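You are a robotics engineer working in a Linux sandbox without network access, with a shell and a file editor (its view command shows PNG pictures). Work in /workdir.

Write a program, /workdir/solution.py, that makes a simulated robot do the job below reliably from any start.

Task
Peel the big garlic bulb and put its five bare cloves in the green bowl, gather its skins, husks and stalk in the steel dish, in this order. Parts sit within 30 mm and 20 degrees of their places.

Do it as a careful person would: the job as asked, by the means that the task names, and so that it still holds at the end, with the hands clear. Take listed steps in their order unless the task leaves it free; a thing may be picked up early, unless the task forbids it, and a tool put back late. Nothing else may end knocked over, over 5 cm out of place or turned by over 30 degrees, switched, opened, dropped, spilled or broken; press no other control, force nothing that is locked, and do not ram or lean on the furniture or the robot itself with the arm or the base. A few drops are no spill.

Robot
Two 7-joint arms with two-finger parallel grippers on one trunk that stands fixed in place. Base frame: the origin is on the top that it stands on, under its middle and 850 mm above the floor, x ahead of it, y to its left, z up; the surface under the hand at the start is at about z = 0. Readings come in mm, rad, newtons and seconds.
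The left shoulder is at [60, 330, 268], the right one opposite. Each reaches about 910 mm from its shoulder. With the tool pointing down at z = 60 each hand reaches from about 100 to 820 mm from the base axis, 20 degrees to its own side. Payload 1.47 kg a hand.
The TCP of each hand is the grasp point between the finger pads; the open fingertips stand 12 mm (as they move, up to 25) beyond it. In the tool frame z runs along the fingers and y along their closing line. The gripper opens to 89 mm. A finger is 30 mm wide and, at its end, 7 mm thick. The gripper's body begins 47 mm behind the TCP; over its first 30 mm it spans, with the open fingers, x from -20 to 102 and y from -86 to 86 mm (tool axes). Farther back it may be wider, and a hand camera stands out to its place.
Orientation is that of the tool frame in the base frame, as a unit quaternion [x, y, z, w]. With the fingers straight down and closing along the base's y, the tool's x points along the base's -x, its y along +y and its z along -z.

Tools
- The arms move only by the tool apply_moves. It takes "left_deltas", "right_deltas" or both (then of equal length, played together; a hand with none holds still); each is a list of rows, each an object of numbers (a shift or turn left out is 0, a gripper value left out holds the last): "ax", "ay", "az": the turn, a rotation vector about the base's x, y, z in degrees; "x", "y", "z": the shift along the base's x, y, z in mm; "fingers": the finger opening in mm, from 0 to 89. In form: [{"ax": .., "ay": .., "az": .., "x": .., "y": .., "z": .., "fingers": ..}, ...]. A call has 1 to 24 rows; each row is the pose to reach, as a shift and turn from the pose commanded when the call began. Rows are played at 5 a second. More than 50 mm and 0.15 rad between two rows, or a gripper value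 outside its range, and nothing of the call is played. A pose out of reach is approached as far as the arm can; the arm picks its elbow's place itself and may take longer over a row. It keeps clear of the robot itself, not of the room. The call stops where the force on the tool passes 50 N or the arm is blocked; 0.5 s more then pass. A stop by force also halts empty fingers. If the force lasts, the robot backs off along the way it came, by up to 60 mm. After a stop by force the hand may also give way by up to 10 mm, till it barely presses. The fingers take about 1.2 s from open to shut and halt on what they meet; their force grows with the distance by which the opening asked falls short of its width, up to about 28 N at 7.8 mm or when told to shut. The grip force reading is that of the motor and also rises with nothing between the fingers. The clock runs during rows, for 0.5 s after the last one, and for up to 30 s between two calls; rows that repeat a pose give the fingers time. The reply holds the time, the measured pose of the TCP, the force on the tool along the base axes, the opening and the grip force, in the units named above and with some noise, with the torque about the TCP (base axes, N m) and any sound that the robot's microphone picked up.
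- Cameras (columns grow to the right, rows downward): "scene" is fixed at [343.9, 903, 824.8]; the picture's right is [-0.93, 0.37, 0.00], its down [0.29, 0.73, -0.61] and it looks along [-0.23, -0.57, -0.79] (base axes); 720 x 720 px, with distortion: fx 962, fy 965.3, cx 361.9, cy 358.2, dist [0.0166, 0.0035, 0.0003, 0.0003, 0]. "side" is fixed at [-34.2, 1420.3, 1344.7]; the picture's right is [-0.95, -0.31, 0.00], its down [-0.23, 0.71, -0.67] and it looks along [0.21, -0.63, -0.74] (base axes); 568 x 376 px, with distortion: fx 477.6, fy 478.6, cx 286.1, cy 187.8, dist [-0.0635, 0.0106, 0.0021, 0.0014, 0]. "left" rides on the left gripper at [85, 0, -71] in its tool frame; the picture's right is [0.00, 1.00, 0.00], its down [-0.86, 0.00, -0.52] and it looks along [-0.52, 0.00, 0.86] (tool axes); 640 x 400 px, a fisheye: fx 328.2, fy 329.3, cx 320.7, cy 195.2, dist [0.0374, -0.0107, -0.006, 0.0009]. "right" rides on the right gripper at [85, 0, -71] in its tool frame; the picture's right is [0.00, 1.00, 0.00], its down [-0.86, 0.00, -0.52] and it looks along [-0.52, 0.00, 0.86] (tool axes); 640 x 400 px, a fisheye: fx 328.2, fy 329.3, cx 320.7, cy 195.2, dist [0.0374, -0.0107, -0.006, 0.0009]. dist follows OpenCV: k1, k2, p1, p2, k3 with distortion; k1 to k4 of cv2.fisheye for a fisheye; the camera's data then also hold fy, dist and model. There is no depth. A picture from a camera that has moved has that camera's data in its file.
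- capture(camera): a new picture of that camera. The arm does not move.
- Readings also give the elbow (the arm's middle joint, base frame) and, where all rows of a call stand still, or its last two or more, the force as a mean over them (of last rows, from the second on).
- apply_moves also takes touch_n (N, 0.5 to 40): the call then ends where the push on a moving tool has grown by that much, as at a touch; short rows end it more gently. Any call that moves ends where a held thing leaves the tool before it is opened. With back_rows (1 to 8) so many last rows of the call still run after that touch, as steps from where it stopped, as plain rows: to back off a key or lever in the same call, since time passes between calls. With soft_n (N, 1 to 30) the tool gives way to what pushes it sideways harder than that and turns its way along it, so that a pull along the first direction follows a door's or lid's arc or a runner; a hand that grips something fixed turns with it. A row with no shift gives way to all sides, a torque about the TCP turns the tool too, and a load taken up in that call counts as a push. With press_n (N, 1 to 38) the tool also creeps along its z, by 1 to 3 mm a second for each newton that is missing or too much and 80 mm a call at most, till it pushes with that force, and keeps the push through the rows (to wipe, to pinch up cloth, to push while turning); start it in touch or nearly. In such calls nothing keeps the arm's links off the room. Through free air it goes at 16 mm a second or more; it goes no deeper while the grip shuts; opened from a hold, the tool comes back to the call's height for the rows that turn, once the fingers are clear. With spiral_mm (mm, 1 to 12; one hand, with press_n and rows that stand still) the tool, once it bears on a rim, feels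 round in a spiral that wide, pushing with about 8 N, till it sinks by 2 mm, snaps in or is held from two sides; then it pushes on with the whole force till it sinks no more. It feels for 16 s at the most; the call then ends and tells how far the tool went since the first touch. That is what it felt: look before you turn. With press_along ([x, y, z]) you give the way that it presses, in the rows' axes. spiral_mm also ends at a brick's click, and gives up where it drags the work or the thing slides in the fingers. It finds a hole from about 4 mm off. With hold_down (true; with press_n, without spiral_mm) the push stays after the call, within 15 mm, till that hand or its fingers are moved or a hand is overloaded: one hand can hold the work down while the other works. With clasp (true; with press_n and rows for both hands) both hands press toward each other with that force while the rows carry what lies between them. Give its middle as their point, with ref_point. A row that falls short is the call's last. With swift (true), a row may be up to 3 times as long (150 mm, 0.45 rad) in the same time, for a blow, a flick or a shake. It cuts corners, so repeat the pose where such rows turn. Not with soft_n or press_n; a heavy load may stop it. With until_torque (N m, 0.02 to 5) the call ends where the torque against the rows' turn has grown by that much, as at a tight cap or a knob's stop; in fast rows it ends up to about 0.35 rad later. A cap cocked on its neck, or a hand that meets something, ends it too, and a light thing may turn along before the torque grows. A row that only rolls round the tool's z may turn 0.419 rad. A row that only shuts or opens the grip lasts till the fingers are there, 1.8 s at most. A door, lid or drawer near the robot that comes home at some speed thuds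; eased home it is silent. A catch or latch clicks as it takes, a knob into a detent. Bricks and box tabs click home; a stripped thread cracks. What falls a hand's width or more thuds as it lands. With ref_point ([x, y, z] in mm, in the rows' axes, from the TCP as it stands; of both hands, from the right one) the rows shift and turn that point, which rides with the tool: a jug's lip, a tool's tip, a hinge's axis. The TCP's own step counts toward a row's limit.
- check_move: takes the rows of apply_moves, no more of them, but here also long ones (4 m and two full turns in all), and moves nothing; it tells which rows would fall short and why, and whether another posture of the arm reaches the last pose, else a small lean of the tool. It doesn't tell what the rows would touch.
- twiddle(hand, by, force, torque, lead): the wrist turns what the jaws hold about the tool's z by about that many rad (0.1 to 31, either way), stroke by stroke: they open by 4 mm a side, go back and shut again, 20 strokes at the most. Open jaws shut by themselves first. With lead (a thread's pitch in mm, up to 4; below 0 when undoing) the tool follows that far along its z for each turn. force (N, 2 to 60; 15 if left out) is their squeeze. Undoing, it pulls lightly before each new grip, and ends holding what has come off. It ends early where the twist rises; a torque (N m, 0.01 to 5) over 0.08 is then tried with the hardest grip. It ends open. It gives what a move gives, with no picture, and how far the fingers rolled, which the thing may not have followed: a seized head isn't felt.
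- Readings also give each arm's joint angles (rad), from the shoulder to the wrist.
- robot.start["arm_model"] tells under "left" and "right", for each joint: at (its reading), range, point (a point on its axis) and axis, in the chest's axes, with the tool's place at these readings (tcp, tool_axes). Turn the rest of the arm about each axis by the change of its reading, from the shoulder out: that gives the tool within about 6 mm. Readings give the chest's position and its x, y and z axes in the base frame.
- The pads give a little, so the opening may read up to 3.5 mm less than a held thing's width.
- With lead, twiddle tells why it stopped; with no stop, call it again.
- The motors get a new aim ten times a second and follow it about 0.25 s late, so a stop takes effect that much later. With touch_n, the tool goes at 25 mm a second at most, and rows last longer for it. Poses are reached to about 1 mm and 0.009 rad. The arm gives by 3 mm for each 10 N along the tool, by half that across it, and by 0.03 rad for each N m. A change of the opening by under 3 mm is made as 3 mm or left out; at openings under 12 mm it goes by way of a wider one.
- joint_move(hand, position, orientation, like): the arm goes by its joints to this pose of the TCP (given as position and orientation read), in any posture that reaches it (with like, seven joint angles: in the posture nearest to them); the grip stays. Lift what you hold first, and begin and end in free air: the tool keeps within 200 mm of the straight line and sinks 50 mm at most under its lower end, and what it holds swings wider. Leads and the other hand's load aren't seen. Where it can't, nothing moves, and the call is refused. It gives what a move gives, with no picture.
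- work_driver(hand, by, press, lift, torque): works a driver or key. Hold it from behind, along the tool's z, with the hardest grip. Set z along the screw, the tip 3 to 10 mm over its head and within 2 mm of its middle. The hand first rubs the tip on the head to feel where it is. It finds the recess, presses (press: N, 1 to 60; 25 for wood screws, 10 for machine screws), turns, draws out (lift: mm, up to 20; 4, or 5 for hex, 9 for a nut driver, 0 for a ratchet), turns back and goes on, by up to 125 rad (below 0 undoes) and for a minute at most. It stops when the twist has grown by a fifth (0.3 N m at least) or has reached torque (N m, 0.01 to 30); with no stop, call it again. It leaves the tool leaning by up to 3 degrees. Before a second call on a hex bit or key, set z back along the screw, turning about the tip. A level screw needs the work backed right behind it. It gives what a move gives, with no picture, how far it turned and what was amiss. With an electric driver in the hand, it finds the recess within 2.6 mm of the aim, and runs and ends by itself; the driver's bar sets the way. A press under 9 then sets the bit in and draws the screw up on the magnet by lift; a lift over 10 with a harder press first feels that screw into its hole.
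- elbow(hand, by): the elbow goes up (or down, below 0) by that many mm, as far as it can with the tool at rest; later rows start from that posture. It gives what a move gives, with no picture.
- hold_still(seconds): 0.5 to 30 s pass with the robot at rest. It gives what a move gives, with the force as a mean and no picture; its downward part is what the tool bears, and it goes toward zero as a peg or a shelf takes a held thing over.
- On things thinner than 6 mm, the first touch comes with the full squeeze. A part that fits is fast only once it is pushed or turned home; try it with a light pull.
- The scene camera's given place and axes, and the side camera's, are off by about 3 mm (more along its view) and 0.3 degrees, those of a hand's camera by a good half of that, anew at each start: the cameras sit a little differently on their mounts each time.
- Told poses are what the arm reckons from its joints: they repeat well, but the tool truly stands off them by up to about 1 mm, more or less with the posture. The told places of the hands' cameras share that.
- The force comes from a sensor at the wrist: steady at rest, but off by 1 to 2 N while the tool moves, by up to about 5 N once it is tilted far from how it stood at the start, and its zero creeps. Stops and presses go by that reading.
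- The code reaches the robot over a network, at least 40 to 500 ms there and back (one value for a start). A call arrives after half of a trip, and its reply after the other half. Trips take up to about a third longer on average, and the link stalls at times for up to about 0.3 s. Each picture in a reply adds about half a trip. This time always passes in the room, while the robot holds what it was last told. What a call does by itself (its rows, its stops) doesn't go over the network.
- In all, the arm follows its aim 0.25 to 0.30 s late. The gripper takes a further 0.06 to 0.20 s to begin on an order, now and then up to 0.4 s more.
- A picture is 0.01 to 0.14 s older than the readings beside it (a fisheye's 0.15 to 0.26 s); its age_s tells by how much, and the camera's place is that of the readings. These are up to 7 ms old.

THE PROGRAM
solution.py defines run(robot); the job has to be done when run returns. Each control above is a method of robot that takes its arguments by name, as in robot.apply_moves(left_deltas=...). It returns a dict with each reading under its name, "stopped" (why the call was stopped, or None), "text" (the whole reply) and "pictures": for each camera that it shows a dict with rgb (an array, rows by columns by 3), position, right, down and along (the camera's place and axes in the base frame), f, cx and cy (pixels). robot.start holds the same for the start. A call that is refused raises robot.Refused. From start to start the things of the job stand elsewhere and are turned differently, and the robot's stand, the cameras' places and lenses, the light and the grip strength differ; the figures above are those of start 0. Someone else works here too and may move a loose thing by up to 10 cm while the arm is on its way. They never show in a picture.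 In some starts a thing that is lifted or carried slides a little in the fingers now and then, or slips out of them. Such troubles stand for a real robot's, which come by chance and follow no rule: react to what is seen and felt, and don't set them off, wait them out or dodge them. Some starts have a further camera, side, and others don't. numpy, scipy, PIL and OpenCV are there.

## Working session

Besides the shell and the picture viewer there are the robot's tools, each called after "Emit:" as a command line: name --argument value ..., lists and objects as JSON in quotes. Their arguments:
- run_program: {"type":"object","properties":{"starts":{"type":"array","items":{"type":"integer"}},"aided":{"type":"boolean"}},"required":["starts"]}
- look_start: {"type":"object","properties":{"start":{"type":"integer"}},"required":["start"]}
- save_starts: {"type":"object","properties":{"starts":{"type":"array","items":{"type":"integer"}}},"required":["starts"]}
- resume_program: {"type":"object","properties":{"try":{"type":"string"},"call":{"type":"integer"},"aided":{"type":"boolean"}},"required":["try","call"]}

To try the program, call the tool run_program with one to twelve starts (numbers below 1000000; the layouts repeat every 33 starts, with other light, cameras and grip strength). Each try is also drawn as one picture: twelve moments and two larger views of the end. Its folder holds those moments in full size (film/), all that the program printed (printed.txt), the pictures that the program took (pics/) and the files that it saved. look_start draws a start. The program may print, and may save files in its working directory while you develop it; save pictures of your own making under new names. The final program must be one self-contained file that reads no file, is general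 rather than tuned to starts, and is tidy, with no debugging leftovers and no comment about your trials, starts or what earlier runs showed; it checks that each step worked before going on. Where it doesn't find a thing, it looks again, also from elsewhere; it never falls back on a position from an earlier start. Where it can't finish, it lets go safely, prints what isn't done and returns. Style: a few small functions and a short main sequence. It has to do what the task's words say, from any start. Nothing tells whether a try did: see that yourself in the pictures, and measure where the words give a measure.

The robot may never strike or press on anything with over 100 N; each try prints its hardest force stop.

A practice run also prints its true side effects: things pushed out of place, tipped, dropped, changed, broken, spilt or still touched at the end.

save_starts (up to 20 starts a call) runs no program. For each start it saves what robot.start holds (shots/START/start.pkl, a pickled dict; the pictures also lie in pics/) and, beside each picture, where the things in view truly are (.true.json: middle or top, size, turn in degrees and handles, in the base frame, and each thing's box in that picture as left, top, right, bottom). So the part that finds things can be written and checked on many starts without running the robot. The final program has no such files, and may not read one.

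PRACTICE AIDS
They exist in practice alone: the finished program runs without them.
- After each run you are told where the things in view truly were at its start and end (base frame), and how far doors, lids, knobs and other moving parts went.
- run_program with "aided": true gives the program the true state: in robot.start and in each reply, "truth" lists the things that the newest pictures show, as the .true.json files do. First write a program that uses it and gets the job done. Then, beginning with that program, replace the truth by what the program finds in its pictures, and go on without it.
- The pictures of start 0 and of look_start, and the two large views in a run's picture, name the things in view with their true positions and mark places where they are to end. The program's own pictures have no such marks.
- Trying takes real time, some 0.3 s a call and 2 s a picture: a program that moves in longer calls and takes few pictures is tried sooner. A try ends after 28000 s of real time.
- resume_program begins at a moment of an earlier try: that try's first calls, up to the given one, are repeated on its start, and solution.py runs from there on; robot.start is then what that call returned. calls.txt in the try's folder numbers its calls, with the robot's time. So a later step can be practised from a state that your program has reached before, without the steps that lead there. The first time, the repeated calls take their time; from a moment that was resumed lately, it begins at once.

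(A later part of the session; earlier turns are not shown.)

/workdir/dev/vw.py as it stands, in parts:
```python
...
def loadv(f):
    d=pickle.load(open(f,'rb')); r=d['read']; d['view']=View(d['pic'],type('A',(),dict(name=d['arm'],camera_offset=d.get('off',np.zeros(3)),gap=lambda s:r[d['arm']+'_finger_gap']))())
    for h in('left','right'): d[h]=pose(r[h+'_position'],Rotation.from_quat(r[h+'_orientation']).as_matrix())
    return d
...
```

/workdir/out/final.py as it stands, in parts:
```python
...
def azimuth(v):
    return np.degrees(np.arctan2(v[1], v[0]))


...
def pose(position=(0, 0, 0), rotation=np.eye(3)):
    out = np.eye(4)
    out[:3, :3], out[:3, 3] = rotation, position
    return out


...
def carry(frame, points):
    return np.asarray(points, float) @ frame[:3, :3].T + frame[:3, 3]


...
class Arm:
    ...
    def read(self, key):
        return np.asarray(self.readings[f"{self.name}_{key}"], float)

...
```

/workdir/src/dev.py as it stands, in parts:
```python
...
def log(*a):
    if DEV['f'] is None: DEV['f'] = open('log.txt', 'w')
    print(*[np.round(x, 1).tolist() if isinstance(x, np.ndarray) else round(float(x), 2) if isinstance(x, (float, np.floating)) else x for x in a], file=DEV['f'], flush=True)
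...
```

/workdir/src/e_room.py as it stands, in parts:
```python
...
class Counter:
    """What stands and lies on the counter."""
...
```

```bash
cd /workdir; cat src/c_fit.py src/d_find.py; cat out/tab.txt; cat dev/fl.sh dev/yl.sh dev/st.py; cat src/y0.py; cat mky.sh
```

```text
def bulb_points(left):
    """The surface points of the stalk and of the pieces left on it, given as their angles by kind."""
    parts = [(kind, angle) for kind in left for angle in left[kind] if kind != "clove" or angle not in left["husk"]]
    return np.vstack([BODIES["stalk"]] + [carry(turn(angle * Z), shapes[kind])
                                          for kind, angle in parts for shapes in (BODIES, TABS) if kind in shapes])


def behind_fingers(view, hand, points):
    """Which points the shut fingers of that hand hide."""
    eye, ends = carry(np.linalg.inv(hand), view.origin), carry(np.linalg.inv(hand), points)
    hidden = np.zeros(len(points), bool)
    for box in ([(-16, -13, 0), (16, 13, 26)], [(-16, -20, -60), (16, 20, 15)]):
        cuts = (np.array(box)[:, None] - eye) / (ends - eye + 1e-9)
        hidden |= cuts.min(0).max(1) < np.minimum(cuts.max(0).min(1), 1)
    return hidden


def draw(view, points):
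    """A picture of the points, 1.5 pixels a cell: the nearest one's number (or -1) and its distance."""
    cells = np.round(view.project(points) / 1.5).astype(int)
    cells -= cells.min(0) - 3
    distance = np.linalg.norm(points - view.origin, axis=1)
    order = np.argsort(-distance)
    nearest = np.full(cells.max(0)[::-1] + 4, -1)
    nearest[cells[order, 1], cells[order, 0]] = order
    return nearest, np.where(nearest < 0, distance.max() + 10, distance[nearest]).astype(np.float32)


def outline(view, points):
    """The numbers of the points on an outline, and its outward direction in the picture."""
    nearest, depth = draw(view, points)
    rows, columns = np.nonzero(cv2.dilate(depth, np.uint8([[0, 1, 0], [1, 1, 1], [0, 1, 0]])) - depth > 6)
    near = np.mgrid[-3:4, -3:4].reshape(2, -1)
    beyond = depth[rows[:, None] + near[0], columns[:, None] + near[1]] - depth[rows, columns, None] > 5
    outward = (beyond * np.exp(-(near ** 2).sum(0) / 5)) @ near[::-1].T
    size = np.linalg.norm(outward, axis=1)
    keep = size > 2
    return nearest[rows, columns][keep], outward[keep] / size[keep, None]


def edge_offsets(view, pixels, outward, spread):
    """How far outward of each pixel an edge lies, within about that spread, and how clear it is."""
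    steps = np.linspace(-2.5, 2.5, 21) * spread
    at = (pixels[:, None] + steps[:, None] * outward[:, None]).astype(np.float32)
    slopes = [cv2.remap(slope, at, None, cv2.INTER_LINEAR) for slope in view.slopes]
    across = np.linalg.norm(slopes[0] * outward[:, None, :1] + slopes[1] * outward[:, None, 1:], axis=2)
    weight = across ** 3 * np.exp(-0.5 * (steps / spread) ** 2) + 1e-12
    offset = weight @ steps / weight.sum(1)
    scatter = weight @ steps ** 2 / weight.sum(1) - offset ** 2
    strength = weight.max(1) ** (1 / 3)
    return offset, np.minimum(strength / 0.25, 1) ** 2 / (1 + scatter)


def fit_outlines(shots, points, place, doubts, spreads=(5, 4, 3, 2, 1.5, 1.2)):
    """The unknowns that lay the points' outlines on the pictures' edges, and the share of clear edges.

    A shot is (view, the holding hand's pose or None). place(unknowns, shot) gives the bulb's pose as seen
    there, and doubts tells how far from zero each unknown may be.
    """
    unknowns = np.zeros(len(doubts))
    for spread in spreads:
        marks = []
        for view, hand in shots:
            placed = carry(place(unknowns, (view, hand)), points)
            numbers, outward = outline(view, placed)
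            if hand is not None:
                seen = ~behind_fingers(view, hand, placed[numbers])
                numbers, outward = numbers[seen], outward[seen]
            marks.append((points[numbers], outward))
        for _ in range(3):
            slopes, misses, clear = [], [], []
            for shot, (marked, outward) in zip(shots, marks):
                pixels, *nudged = (shot[0].project(carry(place(unknowns + nudge, shot), marked))
                                   for nudge in np.vstack([0 * doubts, 0.01 * np.eye(len(doubts))]))
                offset, weight = edge_offsets(shot[0], pixels + 0.6 * outward, outward, spread)
                slopes.append((np.sum((nudged - pixels) * outward, axis=2) / 0.01 * weight ** 0.5).T)
                misses.append(offset * weight ** 0.5)
                clear.append(weight * np.exp(-offset ** 2))
            slopes, misses, prior = np.vstack(slopes), np.concatenate(misses), np.diag(10 / doubts ** 2)
            unknowns += np.linalg.solve(slopes.T @ slopes + prior, slopes.T @ misses - prior @ unknowns)
    return unknowns, np.concatenate(clear).mean()
# ---------------------------------------------------------------- finding things on the counter

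CELL = 2.0
BOWL_RADIUS, BOWL_HEIGHT = 76, 68
DISH_HALF, DISH_HEIGHT = np.array([100.0, 85.0]), 60
BOARD_RADIUS, BOARD_HEIGHT = 72, 8
# A piece's points are its plan; origin is its angle on the bulb, and failed lists the closing directions that missed it.
Piece = namedtuple("Piece", "kind place points origin failed", defaults=[None, ()])


def patch(centre, half_x, half_y):
    """A grid of points on the counter."""
    return np.moveaxis(np.mgrid[-half_x:half_x + 1:CELL, -half_y:half_y + 1:CELL, 0:1], 0, -1)[:, :, 0] + centre * (X + Y)


def ramp(value, low, high):
    return np.clip((value - low) / (high - low), 0, 1)


def tints(logs):
    """Brightness, and how much red and blue there is beside green; all as logarithms."""
    return logs.mean(-1), logs[..., 0] - logs[..., 1], logs[..., 2] - logs[..., 1]


def green(logs):
    level, red, blue = tints(logs)
    return ramp(-red, 0.1, 0.18) * ramp(-blue, 0.03, 0.1) * ramp(level, 3.5, 3.9)


def purple(logs):
    level, red, blue = tints(logs)
    return ramp(red, 0.04, 0.14) * ramp(blue, -0.12, -0.04) * ramp(blue - red, 0.25, 0.1) * ramp(level, 3.5, 3.9)


def pale(logs):
    level, red, blue = tints(logs)
    return ramp(level, 4.2, 4.5) * ramp(abs(red), 0.2, 0.13)


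def yellow(logs):
    return ramp(-tints(logs)[2], 0.13, 0.19)


def cream(logs):
    return pale(logs) * ramp(-tints(logs)[2], 0.1, 0.17)


def wooden(logs):
    level, red, blue = tints(logs)
    return ramp(red, 0.1, 0.18) * ramp(red - blue, 0.35, 0.5)


def plan(views, points, measure):
    """The measure of the colours at these points, as a mean over the views that show them."""
    maps = np.array([measure(view.colours(points)) for view in views])
    return (np.nansum(maps, 0) / np.maximum(np.isfinite(maps).sum(0), 1)).astype(np.float32)


def mean_over(image, shape):
    return cv2.filter2D(image.astype(np.float32), -1, np.float32(shape / shape.sum()), borderType=cv2.BORDER_CONSTANT)


def ring(inner, outer):
    reach = np.linalg.norm(patch(0, outer, outer), axis=-1)
    return (reach >= inner) & (reach <= outer)


def best_place(grid, score, least):
    index = np.unravel_index(score.argmax(), score.shape)
    DEV['score'] = score[index]  #DEV
    return pose(grid[index]) if score[index] > least else None


def find_bowl(views, grid):
    greens = plan(views, grid + BOWL_HEIGHT * Z, green)
    return best_place(grid, mean_over(greens, ring(0, BOWL_RADIUS)) - mean_over(greens, ring(BOWL_RADIUS, 96)), 0.35)


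def find_bulb(views, grid):
    """A pale round body with purple tabs over it, on a wooden board."""
    body, tabs = plan(views, grid + 28 * Z, pale), plan(views, grid + 55 * Z, purple)
    round_ = mean_over(np.maximum(body, tabs), ring(0, 28)) - mean_over(body, ring(36, 50))
    return best_place(grid, round_ * np.minimum(mean_over(tabs, ring(0, 16)), 0.25), 0.05)


def dish_distance(points):
    """How far points lie outside the dish's rim, in its own frame."""
    over = abs(points[..., :2]) - (DISH_HALF - 20)
    return np.linalg.norm(np.maximum(over, 0), axis=-1) + np.minimum(over.max(-1), 0) - 20


def edge_runs(logs):
    """Edge strength as a complex number whose angle is twice the edge's."""
    level = cv2.GaussianBlur(logs.mean(-1), (0, 0), 0.8)
    slope = cv2.Sobel(level, -1, 0, 1) / 8 + 1j * cv2.Sobel(level, -1, 1, 0) / 8
    return slope ** 2 * (abs(slope) ** 2 + 0.05 ** 2) ** -1


def find_dish(views, grid):
    """The pose at which the dish's rim lies on edges along all four of its sides."""
    runs = [plan(views, grid + DISH_HEIGHT * Z, lambda logs: part(edge_runs(logs))) for part in (np.real, np.imag)]
    scores = {}
    for angle in range(0, 180, 5):
        local = carry(turn(-angle * Z), patch(0, 130, 130))
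        rim = np.exp(-(dish_distance(local) / 3) ** 2)
        along = runs[0] * np.cos(np.radians(2 * angle)) + runs[1] * np.sin(np.radians(2 * angle))
        straight = abs(local[..., :2]) < DISH_HALF - 20
        sides = [(1 - 2 * axis) * mean_over(along, rim * (sign * local[..., axis] > 0) * straight[..., 1 - axis])
                 for axis in (0, 1) for sign in (1, -1)]
        scores[angle] = (np.mean(sides, 0) + np.min(sides, 0)) / 2
    angle = max(scores, key=lambda angle: scores[angle].max())
    place = best_place(grid, scores[angle], 0.17)
    return None if place is None else place @ turn(angle * Z)


def bright(view, points, least=0.3):
    """How far the colours there stand out from the dark counter, without being the board's or the bowl's."""
    logs = view.colours(points)
    return ramp(logs[..., 0] - view.counter_level, least, least + 0.5) * (1 - wooden(logs)) * (1 - green(logs))


def blobs(mask, seen, thickness):
    """The mask's parts that lie wholly in the seen region; parts with several cores that thick are split up."""
    labels, count = ndimage.label(ndimage.binary_opening(mask, np.ones((2, 2))))
    areas = np.bincount(labels.ravel()) * CELL ** 2
    for number in np.setdiff1d(range(1, count + 1), labels[~ndimage.binary_erosion(seen, iterations=2)]):
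        if 200 < areas[number] < 5000:
            blob = labels == number
            cores = ndimage.label(ndimage.distance_transform_edt(blob) * CELL > thickness / 2, np.ones((3, 3)))[0]
            owner = cores[tuple(ndimage.distance_transform_edt(cores == 0, return_distances=False, return_indices=True))]
            yield from (blob & (owner == core) for core in np.unique(owner[blob]))


def is_glare(votes, blob):
    """Glare is faint in some view, or has no view with dark around it."""
    around = abs(ndimage.distance_transform_edt(~blob) * CELL - 9) < 3
    DEV['glare'] = [round(float(x), 2) for x in (np.fmin.reduce(votes)[blob].mean(), np.nan_to_num(votes[:, around], nan=1).mean(1).min())]  #DEV
    return np.fmin.reduce(votes)[blob].mean() < 0.84 or np.nan_to_num(votes[:, around], nan=1).mean(1).min() > 0.45


def find_pieces(views, grid):
    """The loose parts of the garlic: purple husks, and what is bright in all views, cream cloves or pale skins and stalk."""
    votes = np.array([bright(view, grid + 10 * Z) for view in views])
    seen = np.isfinite(votes).sum(0) > 1
    husks = ndimage.binary_closing(plan(views, grid + 7 * Z, purple) > 0.35, ring(0, 4))
    solid = (np.fmin.reduce(votes) > 0.5) & ~ndimage.binary_dilation(husks, ring(0, 4))
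    creamy = mean_over(solid * (plan(views, grid + 10 * Z, yellow) - 0.5), ring(0, 8)) > 0
    pieces = []
    for kind, mask, thickness, least in (("husk", husks, 18, 450), ("clove", solid & creamy, 13, 200), ("skin", solid & ~creamy, 22, 500)):
        for blob in blobs(mask, seen, thickness):
            points = grid[blob]
            DEV['glare'] = []  #DEV
            if len(points) * CELL ** 2 > least and (kind == "husk" or not is_glare(votes, blob)):
                width, length = np.sqrt(12 * np.linalg.eigvalsh(np.cov(points[:, :2].T)))
                belly = np.average(points, 0, ndimage.distance_transform_edt(blob)[blob] ** (4 * (kind == "husk")))
                pieces.append(Piece("stalk" if kind == "skin" and length > 4 * width else kind, belly, points))
                DEV.setdefault('feats', {})[tuple(belly)] = [int(len(points) * CELL ** 2), int(length), int(width), round(float(plan(views, points[None] + 10 * Z, yellow).mean()), 2)] + DEV['glare'] + [np.linalg.norm(belly - points.mean(0))]  #DEV
    return pieces


def whole_skin(views, place):
    """The skin that lies near a place, shaded parts included: of its ways to rest, the one whose silhouettes fit best."""
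    def cover(view, brightness, points):
        shadow = view.origin + (points + place - view.origin) * view.origin[2] / (view.origin[2] - points[:, 2:])
        silhouette = np.histogram2d(*(shadow - place)[:, :2].T, bins=np.arange(-71, 72, CELL))[0] > 0
        return cv2.filter2D(brightness, -1, np.float32(silhouette), borderType=cv2.BORDER_CONSTANT)

    grid, shell = patch(place, 70, 70), np.vstack([BODIES["skin"], TABS["skin"]])[::3]
    maps = [np.float32(np.nan_to_num(bright(view, grid, 0.1) - 0.6)) for view in views]
    near, fits = np.linalg.norm(grid - place, axis=-1) < 28, []
    for pitch, angle in product((88, 27, -90, -160), range(0, 360, 10)):
        points = carry(turn(angle * Z) @ turn(pitch * Y), shell - shell.mean(0))
        score = sum(cover(*pair, points - points[:, 2].min() * Z) for pair in zip(views, maps))[near]
        fits.append((score.max(), grid[near][score.argmax()], points[::9] * (X + Y)))
    DEV['fits'] = [round(float(max(f[0] for f in fits[36 * k:36 * k + 36]))) for k in range(4)]  #DEV
    _, middle, points = max(fits, key=lambda fit: fit[0])
    return Piece("skin", middle, middle + points)


def bulb_pose(views, rough):
    """The pose of the standing bulb: its place from its outline, its turn from its pale and purple tabs."""
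    def tab_share(kind, measure, angle):
        ends = TABS[kind][TABS[kind][:, 2] > TABS[kind][:, 2].max() - 5][::9]
        return plan(views, np.array([carry(frame @ turn((angle + own) * Z), ends) for own in ANGLES[kind]]), measure).mean()

    body = np.vstack([BODIES["stalk"], BODIES["skin"], BODIES["skin"] * (-1, -1, 1)])
    shift, _ = fit_outlines([(view, None) for view in views], body, lambda shift, shot: pose([*shift, 0]) @ rough,
                            np.full(2, 6.0), (7, 5, 3, 2, 1.5))
    frame = pose([*shift, 0]) @ rough
    angle = max(range(0, 360, 3), key=lambda angle: tab_share("skin", pale, angle) + tab_share("husk", purple, angle))
    return frame @ turn(angle * Z)


0 G ([183.0, 266.0], -82.0) B ([256.0, 72.0], -173.0) D ([185.0, 521.0], -138.0) L [451. 485. 273.] R [455.  84. 282.] [344. 903. 825.] 4 [] [0.0, 1.0, 0.0, 0.0] [0.0, 1.0, -0.001, 0.0]
1 G ([202.0, -166.0], -101.0) B ([272.0, -340.0], -83.0) D ([206.0, 88.0], -23.0) L [462. -11. 335.] R [ 371. -523.  317.] [ 342. -918.  651.] 4 [] [0.0, 1.0, 0.0, 0.0] [0.0, 1.0, 0.0, 0.001]
2 G ([144.0, -60.0], 57.0) B ([65.0, 171.0], -107.0) D ([239.0, -269.0], 11.0) L [491.  -1. 350.] R [ 665. -330.  216.] [678. 601. 782.] 4 [] [0.0, 1.0, 0.0, 0.0] [0.0, 1.0, 0.0, 0.001]
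3 G ([198.0, -204.0], -78.0) B ([384.0, -285.0], 54.0) D ([191.0, 60.0], -42.0) L [386. -65. 320.] R [ 436. -484.  364.] [ 415. -912. 1151.] 4 [] [0.0, 1.0, -0.001, 0.0] [0.0, 1.0, 0.0, 0.0]
4 G ([233.0, 13.0], 73.0) B ([265.0, 214.0], -145.0) D ([251.0, -204.0], 128.0) L [450. 199. 314.] R [ 374. -120.  361.] [ 609. -494.  760.] 4 [] [0.001, 1.0, 0.0, 0.0] [0.0, 1.0, 0.0, 0.0]
5 G ([179.0, -113.0], -91.0) B ([394.0, -206.0], -1.0) D ([238.0, 82.0], -112.0) L [462. -29. 346.] R [ 396. -460.  371.] [ 325. -734.  811.] 4 [] [0.0, 1.0, 0.0, 0.0] [0.0, 1.0, 0.0, 0.0]
6 G ([189.0, -136.0], -83.0) B ([447.0, -222.0], 137.0) D ([199.0, 77.0], 130.0) L [463.  29. 308.] R [ 424. -441.  266.] [305. 558. 766.] 4 [] [0.001, 1.0, -0.001, 0.001] [-0.001, 1.0, 0.0, -0.001]
7 G ([157.0, -27.0], -76.0) B ([285.0, -271.0], 165.0) D ([250.0, 228.0], 49.0) L [382.  84. 289.] R [ 413. -209.  284.] [154. 747. 689.] 4 [] [0.0, 1.0, 0.0, -0.001] [0.0, 1.0, 0.0, 0.0]
8 G ([200.0, 184.0], -95.0) B ([209.0, -46.0], 132.0) D ([241.0, 502.0], -116.0) L [412. 450. 272.] R [386.  62. 346.] [271. 949. 727.] 4 [] [0.0, 1.0, 0.0, 0.0] [0.0, 1.0, -0.001, 0.0]
9 G ([229.0, -11.0], -78.0) B ([217.0, -211.0], -115.0) D ([254.0, 211.0], 60.0) L [372. 123. 316.] R [ 404. -226.  275.] [-208. -415.  784.] 4 [] [0.0, 1.0, 0.0, 0.0] [0.002, 1.0, 0.002, -0.001]
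10 G ([218.0, -219.0], -121.0) B ([230.0, -452.0], 130.0) D ([217.0, 84.0], -79.0) L [386. -68. 306.] R [ 348. -538.  368.] [-785. -393.  931.] 4 [] [-0.001, 1.0, -0.001, 0.001] [0.0, 1.0, 0.002, 0.0]
11 G ([226.0, -128.0], -117.0) B ([252.0, -407.0], -21.0) D ([213.0, 92.0], -99.0) L [384. -76. 349.] R [ 365. -472.  360.] [303. 474. 812.] 4 [] [0.0, 1.0, 0.0, 0.0] [0.0, 1.0, 0.001, -0.001]
12 G ([204.0, -103.0], -86.0) B ([253.0, -304.0], -46.0) D ([186.0, 115.0], -58.0) L [462.  25. 313.] R [ 437. -481.  301.] [515. 596. 636.] 4 [] [0.001, 1.0, 0.0, 0.001] [-0.001, 1.0, -0.001, 0.001]
13 G ([137.0, -7.0], -98.0) B ([247.0, -265.0], 140.0) D ([244.0, 222.0], -118.0) L [370. 128. 356.] R [ 357. -160.  369.] [-310. -378.  894.] 4 [] [0.0, 1.0, -0.001, 0.0] [0.0, 1.0, 0.0, -0.001]
14 G ([166.0, 224.0], -90.0) B ([166.0, 16.0], -131.0) D ([247.0, 441.0], -159.0) L [430. 475. 264.] R [461.  31. 311.] [-854.  193.  786.] 4 [] [0.0, 1.0, 0.001, 0.0] [0.0, 1.0, 0.001, 0.0]
15 G ([169.0, -16.0], -73.0) B ([274.0, -206.0], -96.0) D ([234.0, 200.0], -108.0) L [432. 166. 295.] R [ 399. -234.  336.] [ -64. -465.  835.] 4 [] [0.001, 1.0, 0.0, 0.0] [0.0, 1.0, 0.0, 0.0]
16 G ([173.0, 197.0], 57.0) B ([227.0, 394.0], 20.0) D ([191.0, -39.0], -96.0) L [414. 490. 262.] R [502.  13. 320.] [198. 826. 761.] 4 [] [-0.001, 1.0, 0.0, 0.001] [0.0, 1.0, 0.0, 0.001]
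17 G ([231.0, 306.0], -91.0) B ([110.0, 150.0], 3.0) D ([236.0, 513.0], -27.0) L [186. 710. 280.] R [463.   1. 345.] [ 341. -235.  902.] 4 [] [0.0, 1.0, 0.0, 0.0] [0.001, 1.0, 0.001, 0.001]
18 G ([171.0, -32.0], -79.0) B ([431.0, -194.0], -60.0) D ([262.0, 194.0], -30.0) L [423. 188. 313.] R [ 362. -150.  315.] [242. 748. 726.] 4 [] [0.0, 1.0, 0.0, 0.0] [0.0, 1.0, 0.0, 0.0]
19 G ([222.0, 313.0], -96.0) B ([341.0, 126.0], -14.0) D ([118.0, 529.0], -118.0) L [186. 710. 304.] R [388.  47. 361.] [ 576. 1276.  857.] 4 [] [0.001, 1.0, -0.001, -0.001] [0.0, 1.0, 0.0, 0.0]
20 G ([207.0, -98.0], -101.0) B ([345.0, -323.0], 84.0) D ([201.0, 113.0], -137.0) L [463.   9. 302.] R [ 459. -415.  323.] [451. 647. 622.] 4 [] [0.001, 1.0, 0.0, 0.0] [0.0, 1.0, 0.001, -0.001]
21 G ([265.0, 31.0], 103.0) B ([268.0, 209.0], -93.0) D ([260.0, -183.0], 97.0) L [462. 193. 298.] R [ 372. -121.  336.] [ 677. -529.  595.] 4 [] [-0.001, 1.0, 0.0, 0.0] [0.0, 1.0, 0.0, 0.0]
22 G ([226.0, 191.0], -119.0) B ([191.0, -39.0], -167.0) D ([272.0, 490.0], -128.0) L [406. 501. 336.] R [384.  76. 350.] [-768.  322.  996.] 4 [] [0.0, 1.0, 0.0, 0.0] [0.0, 1.0, 0.0, -0.001]
23 G ([233.0, 271.0], -66.0) B ([345.0, 100.0], 95.0) D ([112.0, 534.0], -54.0) L [366. 499. 371.] R [463.  19. 271.] [537. 951. 727.] 4 [] [0.0, 1.0, 0.0, 0.0] [0.0, 1.0, 0.0, 0.0]
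24 G ([230.0, 105.0], 88.0) B ([296.0, 290.0], -18.0) D ([228.0, -170.0], 156.0) L [421. 317. 270.] R [463.   3. 344.] [ 875. -346.  600.] 4 [] [0.0, 1.0, -0.001, 0.0] [0.0, 1.0, 0.0, 0.0]
25 G ([235.0, -333.0], 56.0) B ([196.0, -142.0], 159.0) D ([243.0, -562.0], 157.0) L [388. -55. 340.] R [  69. -730.  294.] [ 321. -869.  897.] 4 [] [0.0, 1.0, 0.0, 0.0] [-0.001, 1.0, 0.001, 0.0]
26 G ([221.0, 191.0], -108.0) B ([207.0, -108.0], -146.0) D ([253.0, 428.0], -132.0) L [415. 488. 270.] R [391.  29. 300.] [ 445. -540.  755.] 4 [] [0.0, 1.0, -0.001, -0.001] [0.0, 1.0, 0.0, 0.0]
27 G ([181.0, -89.0], -118.0) B ([248.0, -284.0], 73.0) D ([250.0, 140.0], 118.0) L [462.  29. 322.] R [ 355. -298.  327.] [581. 466. 714.] 4 [] [0.0, 1.0, 0.0, 0.001] [0.002, 1.0, 0.001, 0.001]
28 G ([215.0, -109.0], -93.0) B ([418.0, -215.0], 68.0) D ([188.0, 121.0], -82.0) L [389.  42. 301.] R [ 354. -298.  335.] [-246. -482.  760.] 4 [] [0.0, 1.0, 0.0, 0.0] [0.004, 1.0, 0.002, 0.001]
29 G ([200.0, -116.0], -100.0) B ([266.0, -314.0], -107.0) D ([168.0, 89.0], -86.0) L [454. -92. 266.] R [ 437. -468.  295.] [ 288. -771.  807.] 4 [] [0.0, 1.0, 0.0, 0.0] [0.0, 1.0, 0.0, 0.0]
30 G ([209.0, -94.0], 84.0) B ([194.0, 133.0], 101.0) D ([302.0, -310.0], -111.0) L [462. -18. 262.] R [ 461. -459.  287.] [469. 585. 674.] 4 [] [0.0, 1.0, 0.0, 0.0] [-0.001, 1.0, 0.0, 0.0]
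31 G ([228.0, 268.0], -121.0) B ([223.0, 0.0], -45.0) D ([141.0, 585.0], 46.0) L [378. 517. 299.] R [385.  71. 313.] [ 97. 940. 865.] 4 [] [0.0, 1.0, 0.0, 0.0] [0.001, 1.0, 0.001, 0.0]
32 G ([242.0, -121.0], 92.0) B ([193.0, 137.0], 87.0) D ([268.0, -313.0], 102.0) L [463. -11. 325.] R [ 469. -441.  310.] [684. 825. 880.] 4 [] [0.0, 1.0, 0.0, 0.0] [-0.002, 1.0, 0.0, 0.0]
33 G ([182.0, 266.0], -82.0) B ([256.0, 72.0], -173.0) D ([185.0, 521.0], -138.0) L [420. 516. 292.] R [511.  16. 268.] [ 274. 1057.  649.] 4 [] [0.0, 1.0, 0.0, 0.0] [-0.001, 1.0, -0.001, 0.001]
34 G ([202.0, -166.0], -101.0) B ([272.0, -340.0], -83.0) D ([206.0, 88.0], -23.0) L [387. -61. 295.] R [ 408. -437.  262.] [ 232. -736.  772.] 4 [] [0.0, 1.0, 0.0, 0.0] [0.0, 1.0, 0.0, 0.0]
35 G ([144.0, -60.0], 57.0) B ([65.0, 171.0], -107.0) D ([239.0, -269.0], 11.0) L [462. -23. 317.] R [ 665. -330.  216.] [ 492. -590.  975.] 4 [] [0.0, 1.0, 0.0, 0.0] [0.001, 1.0, 0.0, 0.0]
66 G ([183.0, 266.0], -82.0) B ([256.0, 72.0], -173.0) D ([186.0, 521.0], -138.0) L [384. 514. 361.] R [385.  70. 327.] [122. 958. 745.] 4 [] [0.0, 1.0, 0.0, 0.001] [0.001, 1.0, 0.0, 0.0]
67 G ([202.0, -166.0], -101.0) B ([272.0, -340.0], -83.0) D ([206.0, 88.0], -23.0) L [318. -49. 368.] R [ 375. -519.  363.] [569. 481. 729.] 4 [] [-0.001, 1.0, 0.0, 0.0] [0.001, 1.0, 0.001, 0.001]
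#!/bin/bash
# short log of full runs: only what is unusual
for d in runs/$1*; do echo == $d; grep -v "fit\|^regrip\|^search\|^bulb\|^foreign \[\]" $d/log.txt | sed -e 's/  */ /g' -e 's/ -\?0\.[0-6]\( -\?0\.[0-6]\)\{7\}/ free/' | grep -v "^ put True [12][0-9]\|^ lay.* [12][0-9][.0-9]* True\|^pick.*clear [12][0-9] z 2[5-7].. gap\|^ look [0-9]* \([a-z]*\) \[[^]]*\] \1 \[[^]]*\] \[[^]]*\] ( *\1 [0-9]*)$\|free.* True up s. h. c.$\|^inspect.*\[\]$\|^clove.*gap [12][0-9] .*pop <pop> [0-9.]*$" | sed -e 's/CLAMP g[0-9.]* \[[^]]*\]/CL/' -e 's/ up s. h. c.//' -e 's/\.0\b//g' | cut -c1-${2:-170}; done
#!/bin/bash
for d in runs/$1*; do echo == $d; grep -v "fit\|SHORT\|^regrip" $d/log.txt | sed -e 's/  */ /g' -e 's/ -\?0\.[0-4]\( -\?0\.[0-4]\)\{7\}/ free/' | cut -c1-${2:-400}; done
import re,glob,sys,numpy as np,collections
for kind in ('skin','husk'):
    rows=[]
    for f in sorted(glob.glob('runs/09[3-9]*/log.txt')+glob.glob('runs/1*/log.txt')):
        n=collections.Counter()
        for l in open(f):
            m=re.match(kind+r' (\d+)  \| g([\d.]+)(<[^ ]*(?: [a-z]*>)?)? v(-?[\d.]+)',l)
            if m:
                k=n[m[1]]; n[m[1]]+=1
                rows.append((f[5:-8],int(m[1]),k,float(m[4]),'pop' in (m[3] or ''),'AGAIN' not in l,float(m[2])))
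    print(kind,len(rows),'ok',np.mean([r[5] for r in rows]))
    for k in range(6):
        R=[r for r in rows if (r[2]==k if k<5 else r[2]>=5)]
        if R: print(' attempt',k,len(R),'pop %.2f ok %.2f'%(np.mean([r[4] for r in R]),np.mean([r[5] for r in R])))
    for a in sorted({r[1] for r in rows}):
        R=[r for r in rows if r[1]==a and '2011' not in r[0]]; print(' angle',a,len(R),'pop %.2f ok %.2f'%(np.mean([r[4] for r in R]),np.mean([r[5] for r in R])))
    for lo,hi in((-3,-.7),(-.7,-.35),(-.35,-.15),(-.15,.15),(.15,.45),(.45,.85),(.85,3)):
        R=[r for r in rows if lo<=r[3]<hi and '2011' not in r[0]]
        if R: print(' v',lo,hi,len(R),'pop %.2f ok %.2f'%(np.mean([r[4] for r in R]),np.mean([r[5] for r in R])))
def state(bulb):
    inv = np.linalg.inv(bulb.frame()); out = ''
    for k in ('skin', 'husk', 'clove'):
        o = []
        for t in truth(k):
            if 'big' not in t['name'] and k != 'husk': continue
            d = carry(inv, t['centre'])
            if np.hypot(*d[:2]) < 26 and 15 < d[2] < 45: o.append('%d' % (azimuth(d) % 360) + ('^' if d[2] > {'husk': 39.3, 'clove': 27.5, 'skin': 99}[k] else ''))
            elif t['centre'][2] > 50: o.append('H')
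        if k != 'skin' or o: out += ' %s:%s' % (k[0], ','.join(sorted(o)))
    return out
def setup(robot):
    readings = dict(robot.start); counter = Counter([Arm(robot, n, readings) for n in ("left", "right")])
    T = {t['name']: t for t in robot.start['truth']}
    for arm in sorted(counter.arms, key=lambda arm: -arm.side * arm.aim[1, 3]): arm.park()
    if any(n not in T for n in ('big garlic stalk', 'bowl', 'steel dish')):
        for arm in counter.arms:
            arm.travel(downward([350, 200 * arm.side, 330], 0)); arm.look(); T.update({t['name']: t for t in DEV['truth']}); arm.park()
    for n, m in (('bulb', 'big garlic stalk'), ('bowl', 'bowl'), ('dish', 'steel dish')):
        counter.poses[n] = pose(np.array(T[m]['centre']) * (1, 1, 0)) @ turn(T[m]['yaw'] * Z)
    hand = min(counter.arms, key=lambda a: a.distance(counter.place('bulb'))); standing = counter.poses['bulb']; hand.grip(36)
    counter.boards.append(standing[:3, 3]); near = hand.distance(standing[:3, 3]) < NEAR
    goal = hand.over(carry(standing, 78 * Z)); hand.travel(pose(35 * Z) @ goal); hand.line(goal, step=8, rest=1); hand.grip(0)
    bulb = Bulb(counter, hand, standing); hand.shift(60 * Z, step=15)
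    if near: bulb.regrip(103)
    bulb.calibrate(); P = bulb.puller; i = 0
    for angle in SKINS: pull_off(bulb, 'skin', angle)
    return bulb
def drop(bulb, kind, angle):
    P = bulb.puller; bulb.left[kind].remove(angle); i = DEV['i'] = DEV.get('i', 0) + 1
    P.line(pose([-10 * i, 90 * P.side, 30]) @ P.aim); P.grip(PINCHES[kind].opening + 10); P.shift(0 * Z, rest=1); heard(); P.line(pose([10 * i, -80 * P.side, -25]) @ P.aim)
SKINS = (0, 180)
#!/bin/bash
cat src/a_base.py src/dev.py src/b_bulb.py src/c_fit.py src/d_find.py src/e_room.py src/f_peel.py src/g_main.py src/y0.py src/$1.py > solution.py
python3 -c "exec(open('solution.py').read())"; wc -l solution.py
```

```bash
cd /workdir; python3 dev/st.py; grep -n "fit\|^skin" runs/101_start2011/log.txt | cut -c1-200 | head -50
```

```text
skin 104 ok 0.5096153846153846
 attempt 0 55 pop 0.64 ok 0.47
 attempt 1 29 pop 0.79 ok 0.83
 attempt 2 5 pop 0.60 ok 0.40
 attempt 3 3 pop 0.67 ok 0.33
 attempt 4 1 pop 0.00 ok 0.00
 attempt 5 11 pop 0.00 ok 0.00
 angle 0 48 pop 0.69 ok 0.54
 angle 180 38 pop 0.76 ok 0.68
 v -3 -0.7 3 pop 0.67 ok 0.67
 v -0.7 -0.35 21 pop 0.62 ok 0.52
 v -0.35 -0.15 15 pop 0.73 ok 0.67
 v -0.15 0.15 22 pop 0.64 ok 0.50
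 v 0.15 0.45 10 pop 0.80 ok 0.80
 v 0.45 0.85 13 pop 1.00 ok 0.69
 v 0.85 3 2 pop 0.50 ok 0.50
husk 109 ok 0.6972477064220184
 attempt 0 76 pop 0.79 ok 0.68
 attempt 1 24 pop 0.83 ok 0.75
 attempt 2 6 pop 0.50 ok 0.67
 attempt 3 2 pop 0.50 ok 0.50
 attempt 4 1 pop 1.00 ok 1.00
 angle 18 26 pop 0.50 ok 0.58
 angle 90 23 pop 0.87 ok 0.65
 angle 162 20 pop 0.85 ok 0.80
 angle 234 21 pop 0.90 ok 0.71
 angle 306 19 pop 0.84 ok 0.79
 v -3 -0.7 1 pop 0.00 ok 1.00
 v -0.7 -0.35 15 pop 0.40 ok 0.40
 v -0.35 -0.15 6 pop 0.50 ok 0.50
 v -0.15 0.15 69 pop 0.87 ok 0.75
 v 0.15 0.45 7 pop 1.00 ok 0.86
 v 0.45 0.85 8 pop 0.75 ok 0.62
 v 0.85 3 3 pop 1.00 ok 1.00
6:   fit [1.4, 0.6, -0.1, 0.1, 0.1, -0.9, 0.2, -0.0, 2.8, -0.1, -1.9, 7.3, 2.0, 0.5, 0.0] 0.4
7:   fit [0.1, -0.2, -0.4, -0.2, 0.2, 0.7] 0.41
8:skin 0  | g18.7 v-0.1 0.6 0.8 B o<pop> AGAIN <snap> up s2 h5 c0
9:   fit [0.7, 0.1, -0.8, -0.3, 1.2, -0.2] 0.4
10:skin 0  | g18.7<pop> v0.8 0.0 -0.1 -0.3 -0.3 -0.3 -0.3 -0.2 -0.4 True  up s2 h5 c0
12:   fit [-0.4, 0.3, 1.2, 0.4, -0.7, 2.2] 0.38
13:skin 180  | g18.7 v-0.1 0.2 0.0 0.2 0.8<pop, pop> B<snap, snap> o<pop> AGAIN  up s1 h5 c0
14:   fit [0.3, -0.6, 0.4, 0.8, -0.5, 1.0] 0.34
15:skin 180  | g18.7 v1.5 0.3 0.1 1.0<pop> B<snap><pop, pop> o AGAIN  up s1 h5 c0
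16:   fit [2.0, 0.4, 0.2, -0.7, 2.5, -0.3] 0.31
17:skin 180  | g18.7 v-0.0 0.0 0.7 0.6 1.0 B o AGAIN  up s1 h5 c0
18:   fit [0.8, -0.2, -0.2, 0.4, 0.3, 1.5] 0.31
19:skin 180  | g18.7 v1.1 0.1 0.3 0.2 1.2 B o AGAIN  up s1 h5 c0
20:   fit [0.4, 0.4, -0.3, -1.2, 1.1, 0.5] 0.33
22:   fit [-0.2, 0.1, 0.4, 0.4, -0.1, 0.1] 0.36
23:skin 180  | g18.7 v0.1 0.2 0.9 B o AGAIN  up s1 h5 c0
24:   fit [-0.3, 0.2, 0.2, 0.2, -0.7, 1.4] 0.35
25:skin 180  | g18.7 v1.3 0.5 0.5 0.4 1.0 B o AGAIN  up s1 h5 c0
26:   fit [0.2, -0.1, -0.2, -0.4, 0.1, -0.7] 0.35
27:skin 180  | g18.7 v-0.2 0.0 0.1 0.7 0.9 B o AGAIN  up s1 h5 c0
28:   fit [0.4, -0.3, 0.1, 0.4, 0.2, 1.7] 0.34
29:skin 180  | g18.7 v1.0 0.1 0.0 1.0 B o AGAIN  up s1 h5 c0
30:   fit [0.2, -0.0, -0.6, -0.6, 0.6, -0.8] 0.33
32:   fit [0.0, 0.1, 0.4, 0.5, -0.4, 0.5] 0.33
33:skin 180  | g18.7 v-0.0 -0.0 0.8 B o AGAIN  up s1 h5 c0
34:   fit [-0.5, 0.1, -0.0, 0.2, -0.6, 0.3] 0.36
35:skin 180  | g18.7 v1.3 0.1 0.2 0.8 B o AGAIN  up s1 h5 c0
36:   fit [-0.2, -0.1, -0.1, -0.4, -0.0, 0.0] 0.33
37:skin 180  | g18.7 v0.1 0.2 0.1 0.8 B o AGAIN  up s1 h5 c0
38:   fit [-0.2, 0.0, 0.0, 0.4, -0.6, 1.1] 0.34
39:skin 180  | g18.7 v1.6 0.0 0.8 B<snap> o<pop> AGAIN  up s1 h5 c0
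40:   fit [0.5, 0.5, -0.1, -0.6, 0.9, 0.3] 0.33
42:   fit [-0.3, -0.1, 0.5, 0.4, -0.4, 0.2] 0.34
43:skin 180  | g18.7 v-0.0 -0.1 0.2 0.2 0.9 B<snap> o<pop> AGAIN  up s1 h5 c0
44:   fit [0.1, -0.3, -0.0, 0.0, -0.2, -0.4] 0.33
45:skin 180  | g18.7 v1.2 -0.0 -0.1 0.6 0.7 B o AGAIN  up s1 h5 c0
46:   fit [0.0, 0.1, -0.4, -0.2, 0.0, -0.6] 0.33
47:skin 180  | g18.7 v-0.1 0.7 0.7 B<snap><pop> o AGAIN  up s1 h5 c0
48:   fit [-0.2, 0.1, 0.2, 0.1, -0.2, 0.6] 0.37
49:skin 180  | g18.7 v1.5 0.1 0.9 B o AGAIN  up s1 h5 c0
50:   fit [0.3, 0.4, -0.6, -0.6, 0.9, 0.1] 0.32
```

```bash
cd /workdir; cat dev/vw.py; cat dev/rep.py; grep -n "lay\|look\|put\|stock\|GIVE\|DONE" runs/101_start2003/log.txt | cut -c1-200 | head -70
```

```text
import sys,pickle,glob,numpy as np,cv2
exec(open('/workdir/src/a_base.py').read())
def loadv(f):
    d=pickle.load(open(f,'rb')); r=d['read']; d['view']=View(d['pic'],type('A',(),dict(name=d['arm'],camera_offset=d.get('off',np.zeros(3)),gap=lambda s:r[d['arm']+'_finger_gap']))())
    for h in('left','right'): d[h]=pose(r[h+'_position'],Rotation.from_quat(r[h+'_orientation']).as_matrix())
    return d
def zoom(v,p,half=40,px=400):
    z=unit(p-v.origin); x=unit(np.cross(v.axes[1],z)); y=np.cross(z,x); g=np.linspace(-half,half,px)
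    P=p+g[None,:,None]*x+g[:,None,None]*y
    return cv2.remap(v.rgb,v.project(P).astype(np.float32),None,cv2.INTER_CUBIC)
def sheet(ims,cols,name='out/m.png'):
    ims=list(ims)
    while len(ims)%cols: ims.append(np.zeros_like(ims[0]))
    cv2.imwrite('/workdir/'+name,np.vstack([np.hstack(ims[i:i+cols]) for i in range(0,len(ims),cols)])[...,::-1])
def rep(f,*pairs):
    p='/workdir/src/'+f; s=open(p).read()
    for a,b in zip(pairs[::2],pairs[1::2]):
        assert s.count(a)==1,(f,s.count(a),a); s=s.replace(a,b)
    open(p,'w').write(s)
10:   lay skin [400.0, 480.0] 20.0 True 48.1 145.0
14:   lay skin [370.0, 400.0] 20.0 False 64.0 179.9
19:   lay husk [370.0, 410.0] 20.0 True 29.0 229.9
22:   lay husk [400.0, 340.0] 12.69 True 29.2 270.0
25:   lay husk [400.0, 270.0] 11.73 True 29.8 307.1
28:   lay husk [210.0, 50.0] 14.86 True 29.6 349.2
33:   lay husk [160.0, 0.0] 13.64 True 29.5 425.8
49:  look 72 clove [380.0, -40.0] clove [-2, 0] [404, 20, 19] (clove 5)
51:   put True 17.96 [357.9, 99.9, 70.3] 753.8
52:  look 76 clove [400.0, -100.0] clove [-5, -6] [396, 20, 19] (clove 3)
54:   put True 17.91 [336.6, 106.9, 70.3] 790.3
55:  look 80 clove [350.0, -140.0] clove [-2, 4] [380, 20, 19] (clove 3)
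57:   put True 17.65 [349.8, 88.5, 70.0] 827.1
58:  look 84 clove [400.0, -170.0] clove [-1, 2] [344, 20, 17] (clove 6)
60:   put True 17.97 [350.1, 111.5, 69.9] 861.9
61:  look 88 clove [350.0, -200.0] clove [-2, 6] [364, 19, 19] (clove 1)
63:   put True 17.72 [336.6, 92.7, 70.0] 901.7
64:stock [('skin', [400.0, 480.0]), ('skin', [348.0, 93.0]), ('husk', [370.0, 410.0]), ('husk', [400.0, 340.0]), ('husk', [400.0, 270.0]), ('husk', [210.0, 50.0]), ('husk', [160.0, 0.0]), ('stalk', [4
65:  look 96 skin [400.0, 480.0] skin [1, 9] [1648, 46, 36] ( skin 4)
67:   put True 18.54 [144.1, 506.6, 68.0] 968.9
68:  look 102 skin [348.0, 93.0] 
69:  look 104 husk [370.0, 410.0] husk [12, -1] [1052, 48, 28] ( husk 12)
71:   put True 12.97 [90.3, 581.7, 67.9] 1032.2
72:  look 108 husk [400.0, 340.0] husk [12, -3] [1052, 45, 29] ( husk 12)
74:   put True 20.0 [134.7, 556.0, 67.5] 1076.0
75:  look 112 husk [400.0, 270.0] husk [10, -5] [1068, 47, 28] ( husk 12)
77:   put True 18.23 [86.5, 524.5, 67.4] 1120.3
78:  look 116 husk [210.0, 50.0] husk [3, -11] [988, 48, 25] ( husk 12)
80:   put True 15.97 [117.5, 482.4, 67.6] 1161.3
81:  look 120 husk [160.0, 0.0] husk [7, -10] [1056, 46, 28] ( husk 12)
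83:   put True 20.0 [116.7, 580.9, 67.6] 1203.2
84:  look 124 stalk [400.0, -270.0] stalk [0, 10] [864, 92, 10] (stalk 1)
86:   put True 16.5 [80.3, 558.6, 68.2] 1260.4
87:stock [] {'clove': 5, 'skin': 1, 'husk': 5, 'stalk': 1}
88:stock [] {'clove': 5, 'skin': 1, 'husk': 5, 'stalk': 1}
89:stock [] {'clove': 5, 'skin': 1, 'husk': 5, 'stalk': 1}
90:DONE 1322.5 elbow (-82, [350.0, -400.0, 330.0], [0.1, 0.0, -1.0])
```

```bash
cd /workdir; cat > dev/mm.py <<'E'
import re,glob,numpy as np,collections,ast
R=[]
for f in sorted(glob.glob('runs/09[3-9]*/log.txt')+glob.glob('runs/1*/log.txt')):
    n=collections.Counter(); cal=None; o=[]
    for l in open(f):
        m=re.match(r'   fit (\[.*\]) ([\d.]+)',l)
        if m and len(ast.literal_eval(m[1]))==15 and cal is None: cal=ast.literal_eval(m[1]); q=m[2]
        m=re.match(r'skin (\d+)  \| g([\d.]+)(<[^ ]*(?: [a-z]*>)?)? v(-?[\d.]+)',l)
        if m:
            k=n[m[1]]; n[m[1]]+=1
            if k<3: o.append('%s%s%s%s'%('+-'[k%2],m[4].rjust(5),'p' if m[3] else ' ','X' if 'AGAIN' in l else ' '))
    if cal: print(f[5:-8].ljust(18),str(cal[9:12]).ljust(20),str(cal[12:]).ljust(20),q,' | '.join(o))
E
python3 dev/mm.py
```

```text
093_start51        [-1.0, 1.1, 3.7]     [0.2, 0.4, -0.0]     0.33 +  0.3p 
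094_start51        [-1.1, 2.1, 4.0]     [-1.0, 0.2, 0.0]     0.28 + -0.4p  | + -0.3p 
095_start25658     [1.5, 0.7, 2.5]      [-0.3, -0.2, 0.1]    0.34 +  0.3 X | -  0.1   | + -0.3 X | -  0.8p 
095_start3316      [2.5, -0.5, 1.3]     [-0.2, -0.2, -0.0]   0.33 + -0.2 X | -  0.3p  | +  0.0  
095_start660031    [-1.5, 0.5, 2.4]     [0.1, -0.3, -0.2]    0.37 + -0.3p  | + -0.5p 
095_start66025     [1.9, 0.4, 3.0]      [-0.7, 0.3, 0.1]     0.33 + -0.1pX | -  0.1   | + -0.0p 
096_start1007      [0.7, -0.1, 4.3]     [-0.5, -0.4, 0.2]    0.32 + -0.4 X | - -0.1   | +  0.0pX | -  0.6p 
096_start1008      [-0.4, -0.4, -1.9]   [0.7, -0.0, -0.1]    0.3 + -0.8p  | + -0.4p 
096_start1013      [2.6, 2.5, 4.8]      [0.0, -0.3, 0.1]     0.25 + -0.4 X | -  0.5pX | + -0.7p  | + -0.6p 
096_start992       [1.1, 0.3, 4.7]      [-0.9, 0.5, 0.1]     0.33 + -0.5p  | + -0.0p 
096_start994       [-0.1, 2.7, 1.5]     [0.2, -0.0, -0.0]    0.29 + -0.4p  | + -0.1p 
096_start995       [-0.4, -1.0, 3.4]    [1.2, 0.4, 0.0]      0.3 + -0.4 X | -  1.0p  | + -0.6p 
097_start1013      [2.4, 2.0, 4.9]      [0.6, -0.3, 0.1]     0.26 + -0.1pX | -  0.9 X | + -0.5 X | + -0.3p 
097_start3316      [2.3, -1.7, 1.2]     [-0.0, -0.4, -0.1]   0.33 +  0.0pX | -  0.8p  | + -0.4 X | -  0.8p 
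097_start995       [-0.4, -0.8, 3.3]    [0.9, 0.4, 0.1]      0.3 +  0.0pX | -  0.4p  | + -0.4pX | -  0.7p 
098_start1013      [2.6, 3.0, 4.7]      [0.0, -0.2, 0.1]     0.25 + -0.1pX | -  0.7pX | + -0.2pX | + -0.6 X | -  0.6pX | + -0.3p 
098_start3316      [1.9, -0.7, 2.4]     [0.5, -0.4, -0.0]    0.29 + -0.5p  | + -0.3p 
098_start995       [0.5, -0.2, 4.2]     [2.1, 0.6, -0.0]     0.29 + -0.1 X | -  0.2p  | + -0.8  
099_start3316      [2.2, -1.2, 1.1]     [0.1, -0.4, -0.1]    0.34 + -0.2p  | + -0.5pX | -  0.3p 
099_start995       [-0.3, -1.0, 3.3]    [0.9, 0.4, 0.1]      0.31 + -0.1 X | -  0.4p  | + -0.6 X | -  0.5p 
100_start3316      [2.1, -1.2, 1.2]     [0.1, -0.4, -0.1]    0.33 + -0.2p  | + -0.0pX | -  0.5p 
100_start995       [-0.4, -0.7, 3.4]    [1.0, 0.4, 0.1]      0.29 + -0.3p  | + -0.3p 
101_start1982      [-0.8, -0.3, -0.8]   [-0.4, 0.0, -0.0]    0.36 + -0.1 X | - -0.2   | + -0.1p 
101_start1997      [1.4, 0.7, 2.9]      [0.2, 0.2, 0.1]      0.37 + -0.4p  | + -0.3 X | -  0.4p 
101_start2003      [0.8, -1.3, 5.0]     [0.8, 0.4, 0.2]      0.39 + -0.5pX | -  0.0p  | + -0.5p 
101_start2005      [1.3, 2.0, -0.7]     [-0.7, -0.0, -0.1]   0.37 +  0.1 X | -  0.2p  | +  0.3 X | - -0.1p 
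101_start2010      [0.2, -0.4, 4.6]     [-0.1, -0.4, 0.1]    0.37 + -1.0pX | -  0.5p  | + -0.3pX | -  0.1p 
101_start2011      [-0.1, -1.9, 7.3]    [2.0, 0.5, 0.0]      0.4 + -0.1 X | -  0.8p  | + -0.1 X | -  1.5 X | + -0.0 X
```

```bash
cd /workdir; cat > dev/stuck.py <<'E'
exec(open('/workdir/dev/vw.py').read())
import sys
for f in sorted(glob.glob(sys.argv[1]+'/v/*.pkl'))[int(sys.argv[2]):int(sys.argv[3])]:
    d=loadv(f); e=d['extra']
    if not d['tag'].startswith('aim') or d['arm']==e['holder']: continue
    F=pose(e['mismatch'])@d[e['holder']]@e['hold']; inv=np.linalg.inv(F)
    st=[t for t in d['truth'] if t['name']=='big garlic stalk']
    if not st: continue
    s=carry(inv,st[0]['centre']); o=[]
    for t in d['truth']:
        p=carry(inv,t['centre'])
        if np.hypot(*p[:2])<35 and 10<p[2]<60 and 'stalk' not in t['name']:
            q=p-s+[0,0,52]; o.append((t['name'].split()[-1][0],int(azimuth(q)%360),round(np.hypot(*q[:2]),1),round(q[2],1)))
    print(f[-7:-4],d['tag'],np.round(s,1),' '.join('%s%d:%.1f/%.1f'%x for x in sorted(o)))
E
python3 dev/stuck.py runs/101_start2011 10 50
```

```text
013 aim-skin-0 [-0.2  1.4 52. ] h27:17.3/38.5 h89:17.0/38.1 h156:17.5/38.2 h230:19.5/38.4 h313:19.2/38.7 s3:15.5/32.7 s180:16.0/32.3
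015 aim-skin-0 [-0.3  1.7 52.2] h24:16.9/38.6 h91:17.1/38.7 h155:17.5/38.2 h229:19.4/38.3 h311:18.8/37.8 s179:15.9/32.3 s359:15.3/30.5
017 aim-skin-180 [ 0.2 -2.2 54.1] h27:17.5/38.1 h92:17.1/37.7 h155:17.4/37.7 h230:19.3/37.4 h313:19.2/37.8 s179:15.3/31.0
019 aim-skin-180 [ 0.5 -2.8 51.8] h26:18.1/38.3 h86:17.0/38.6 h156:17.5/37.9 h229:19.5/37.7 h311:18.8/38.5 s175:15.8/33.4
021 aim-skin-180 [-0.5 -2.6 52.5] h23:18.3/37.2 h87:16.8/37.0 h155:17.2/39.3 h229:19.5/39.4 h313:19.8/38.3 s179:15.9/33.6
023 aim-skin-180 [-0.3 -2.6 51.3] h25:18.0/39.7 h87:17.0/38.1 h155:17.3/39.5 h229:19.3/39.5 h314:20.1/38.7 s179:15.6/33.7
029 aim-skin-180 [-0.6 -1.9 51.9] h23:18.4/39.4 h84:16.2/38.8 h155:17.0/39.2 h229:19.5/38.5 h312:20.0/39.2 s179:15.1/33.3
031 aim-skin-180 [-0.7 -2.3 52. ] h25:18.8/39.4 h84:17.1/37.4 h154:16.5/38.4 h232:18.7/38.3 h316:20.3/39.0 s179:14.6/32.5
033 aim-skin-180 [-0.9 -2.6 51.9] h23:18.7/39.2 h84:17.1/37.3 h153:16.6/38.5 h231:18.8/38.4 h314:20.2/38.9 s178:14.8/32.7
035 aim-skin-180 [-1.  -2.3 52.1] h24:18.7/39.2 h84:17.2/37.4 h157:16.2/38.5 h231:18.8/38.3 h315:20.2/38.8 s182:14.8/32.6
041 aim-skin-180 [-0.7 -1.8 52. ] h22:18.4/39.4 h84:17.2/38.8 h154:16.5/38.4 h231:19.0/39.0 h313:20.6/39.8 s179:15.1/33.3
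043 aim-skin-180 [-1.  -2.4 51.4] h24:18.7/39.2 h84:17.1/38.7 h154:16.5/38.4 h231:19.2/39.2 h314:19.9/39.8 s179:14.7/32.6
045 aim-skin-180 [-0.9 -2.7 51.4] h25:18.1/39.8 h84:17.0/38.6 h154:16.6/38.5 h230:19.3/39.5 h314:19.8/39.7 s179:14.9/32.8
047 aim-skin-180 [-0.7 -2.1 51.4] h24:18.6/39.1 h84:17.1/38.7 h154:16.7/38.6 h230:19.2/39.3 h314:19.8/39.6 s179:14.9/32.7
```

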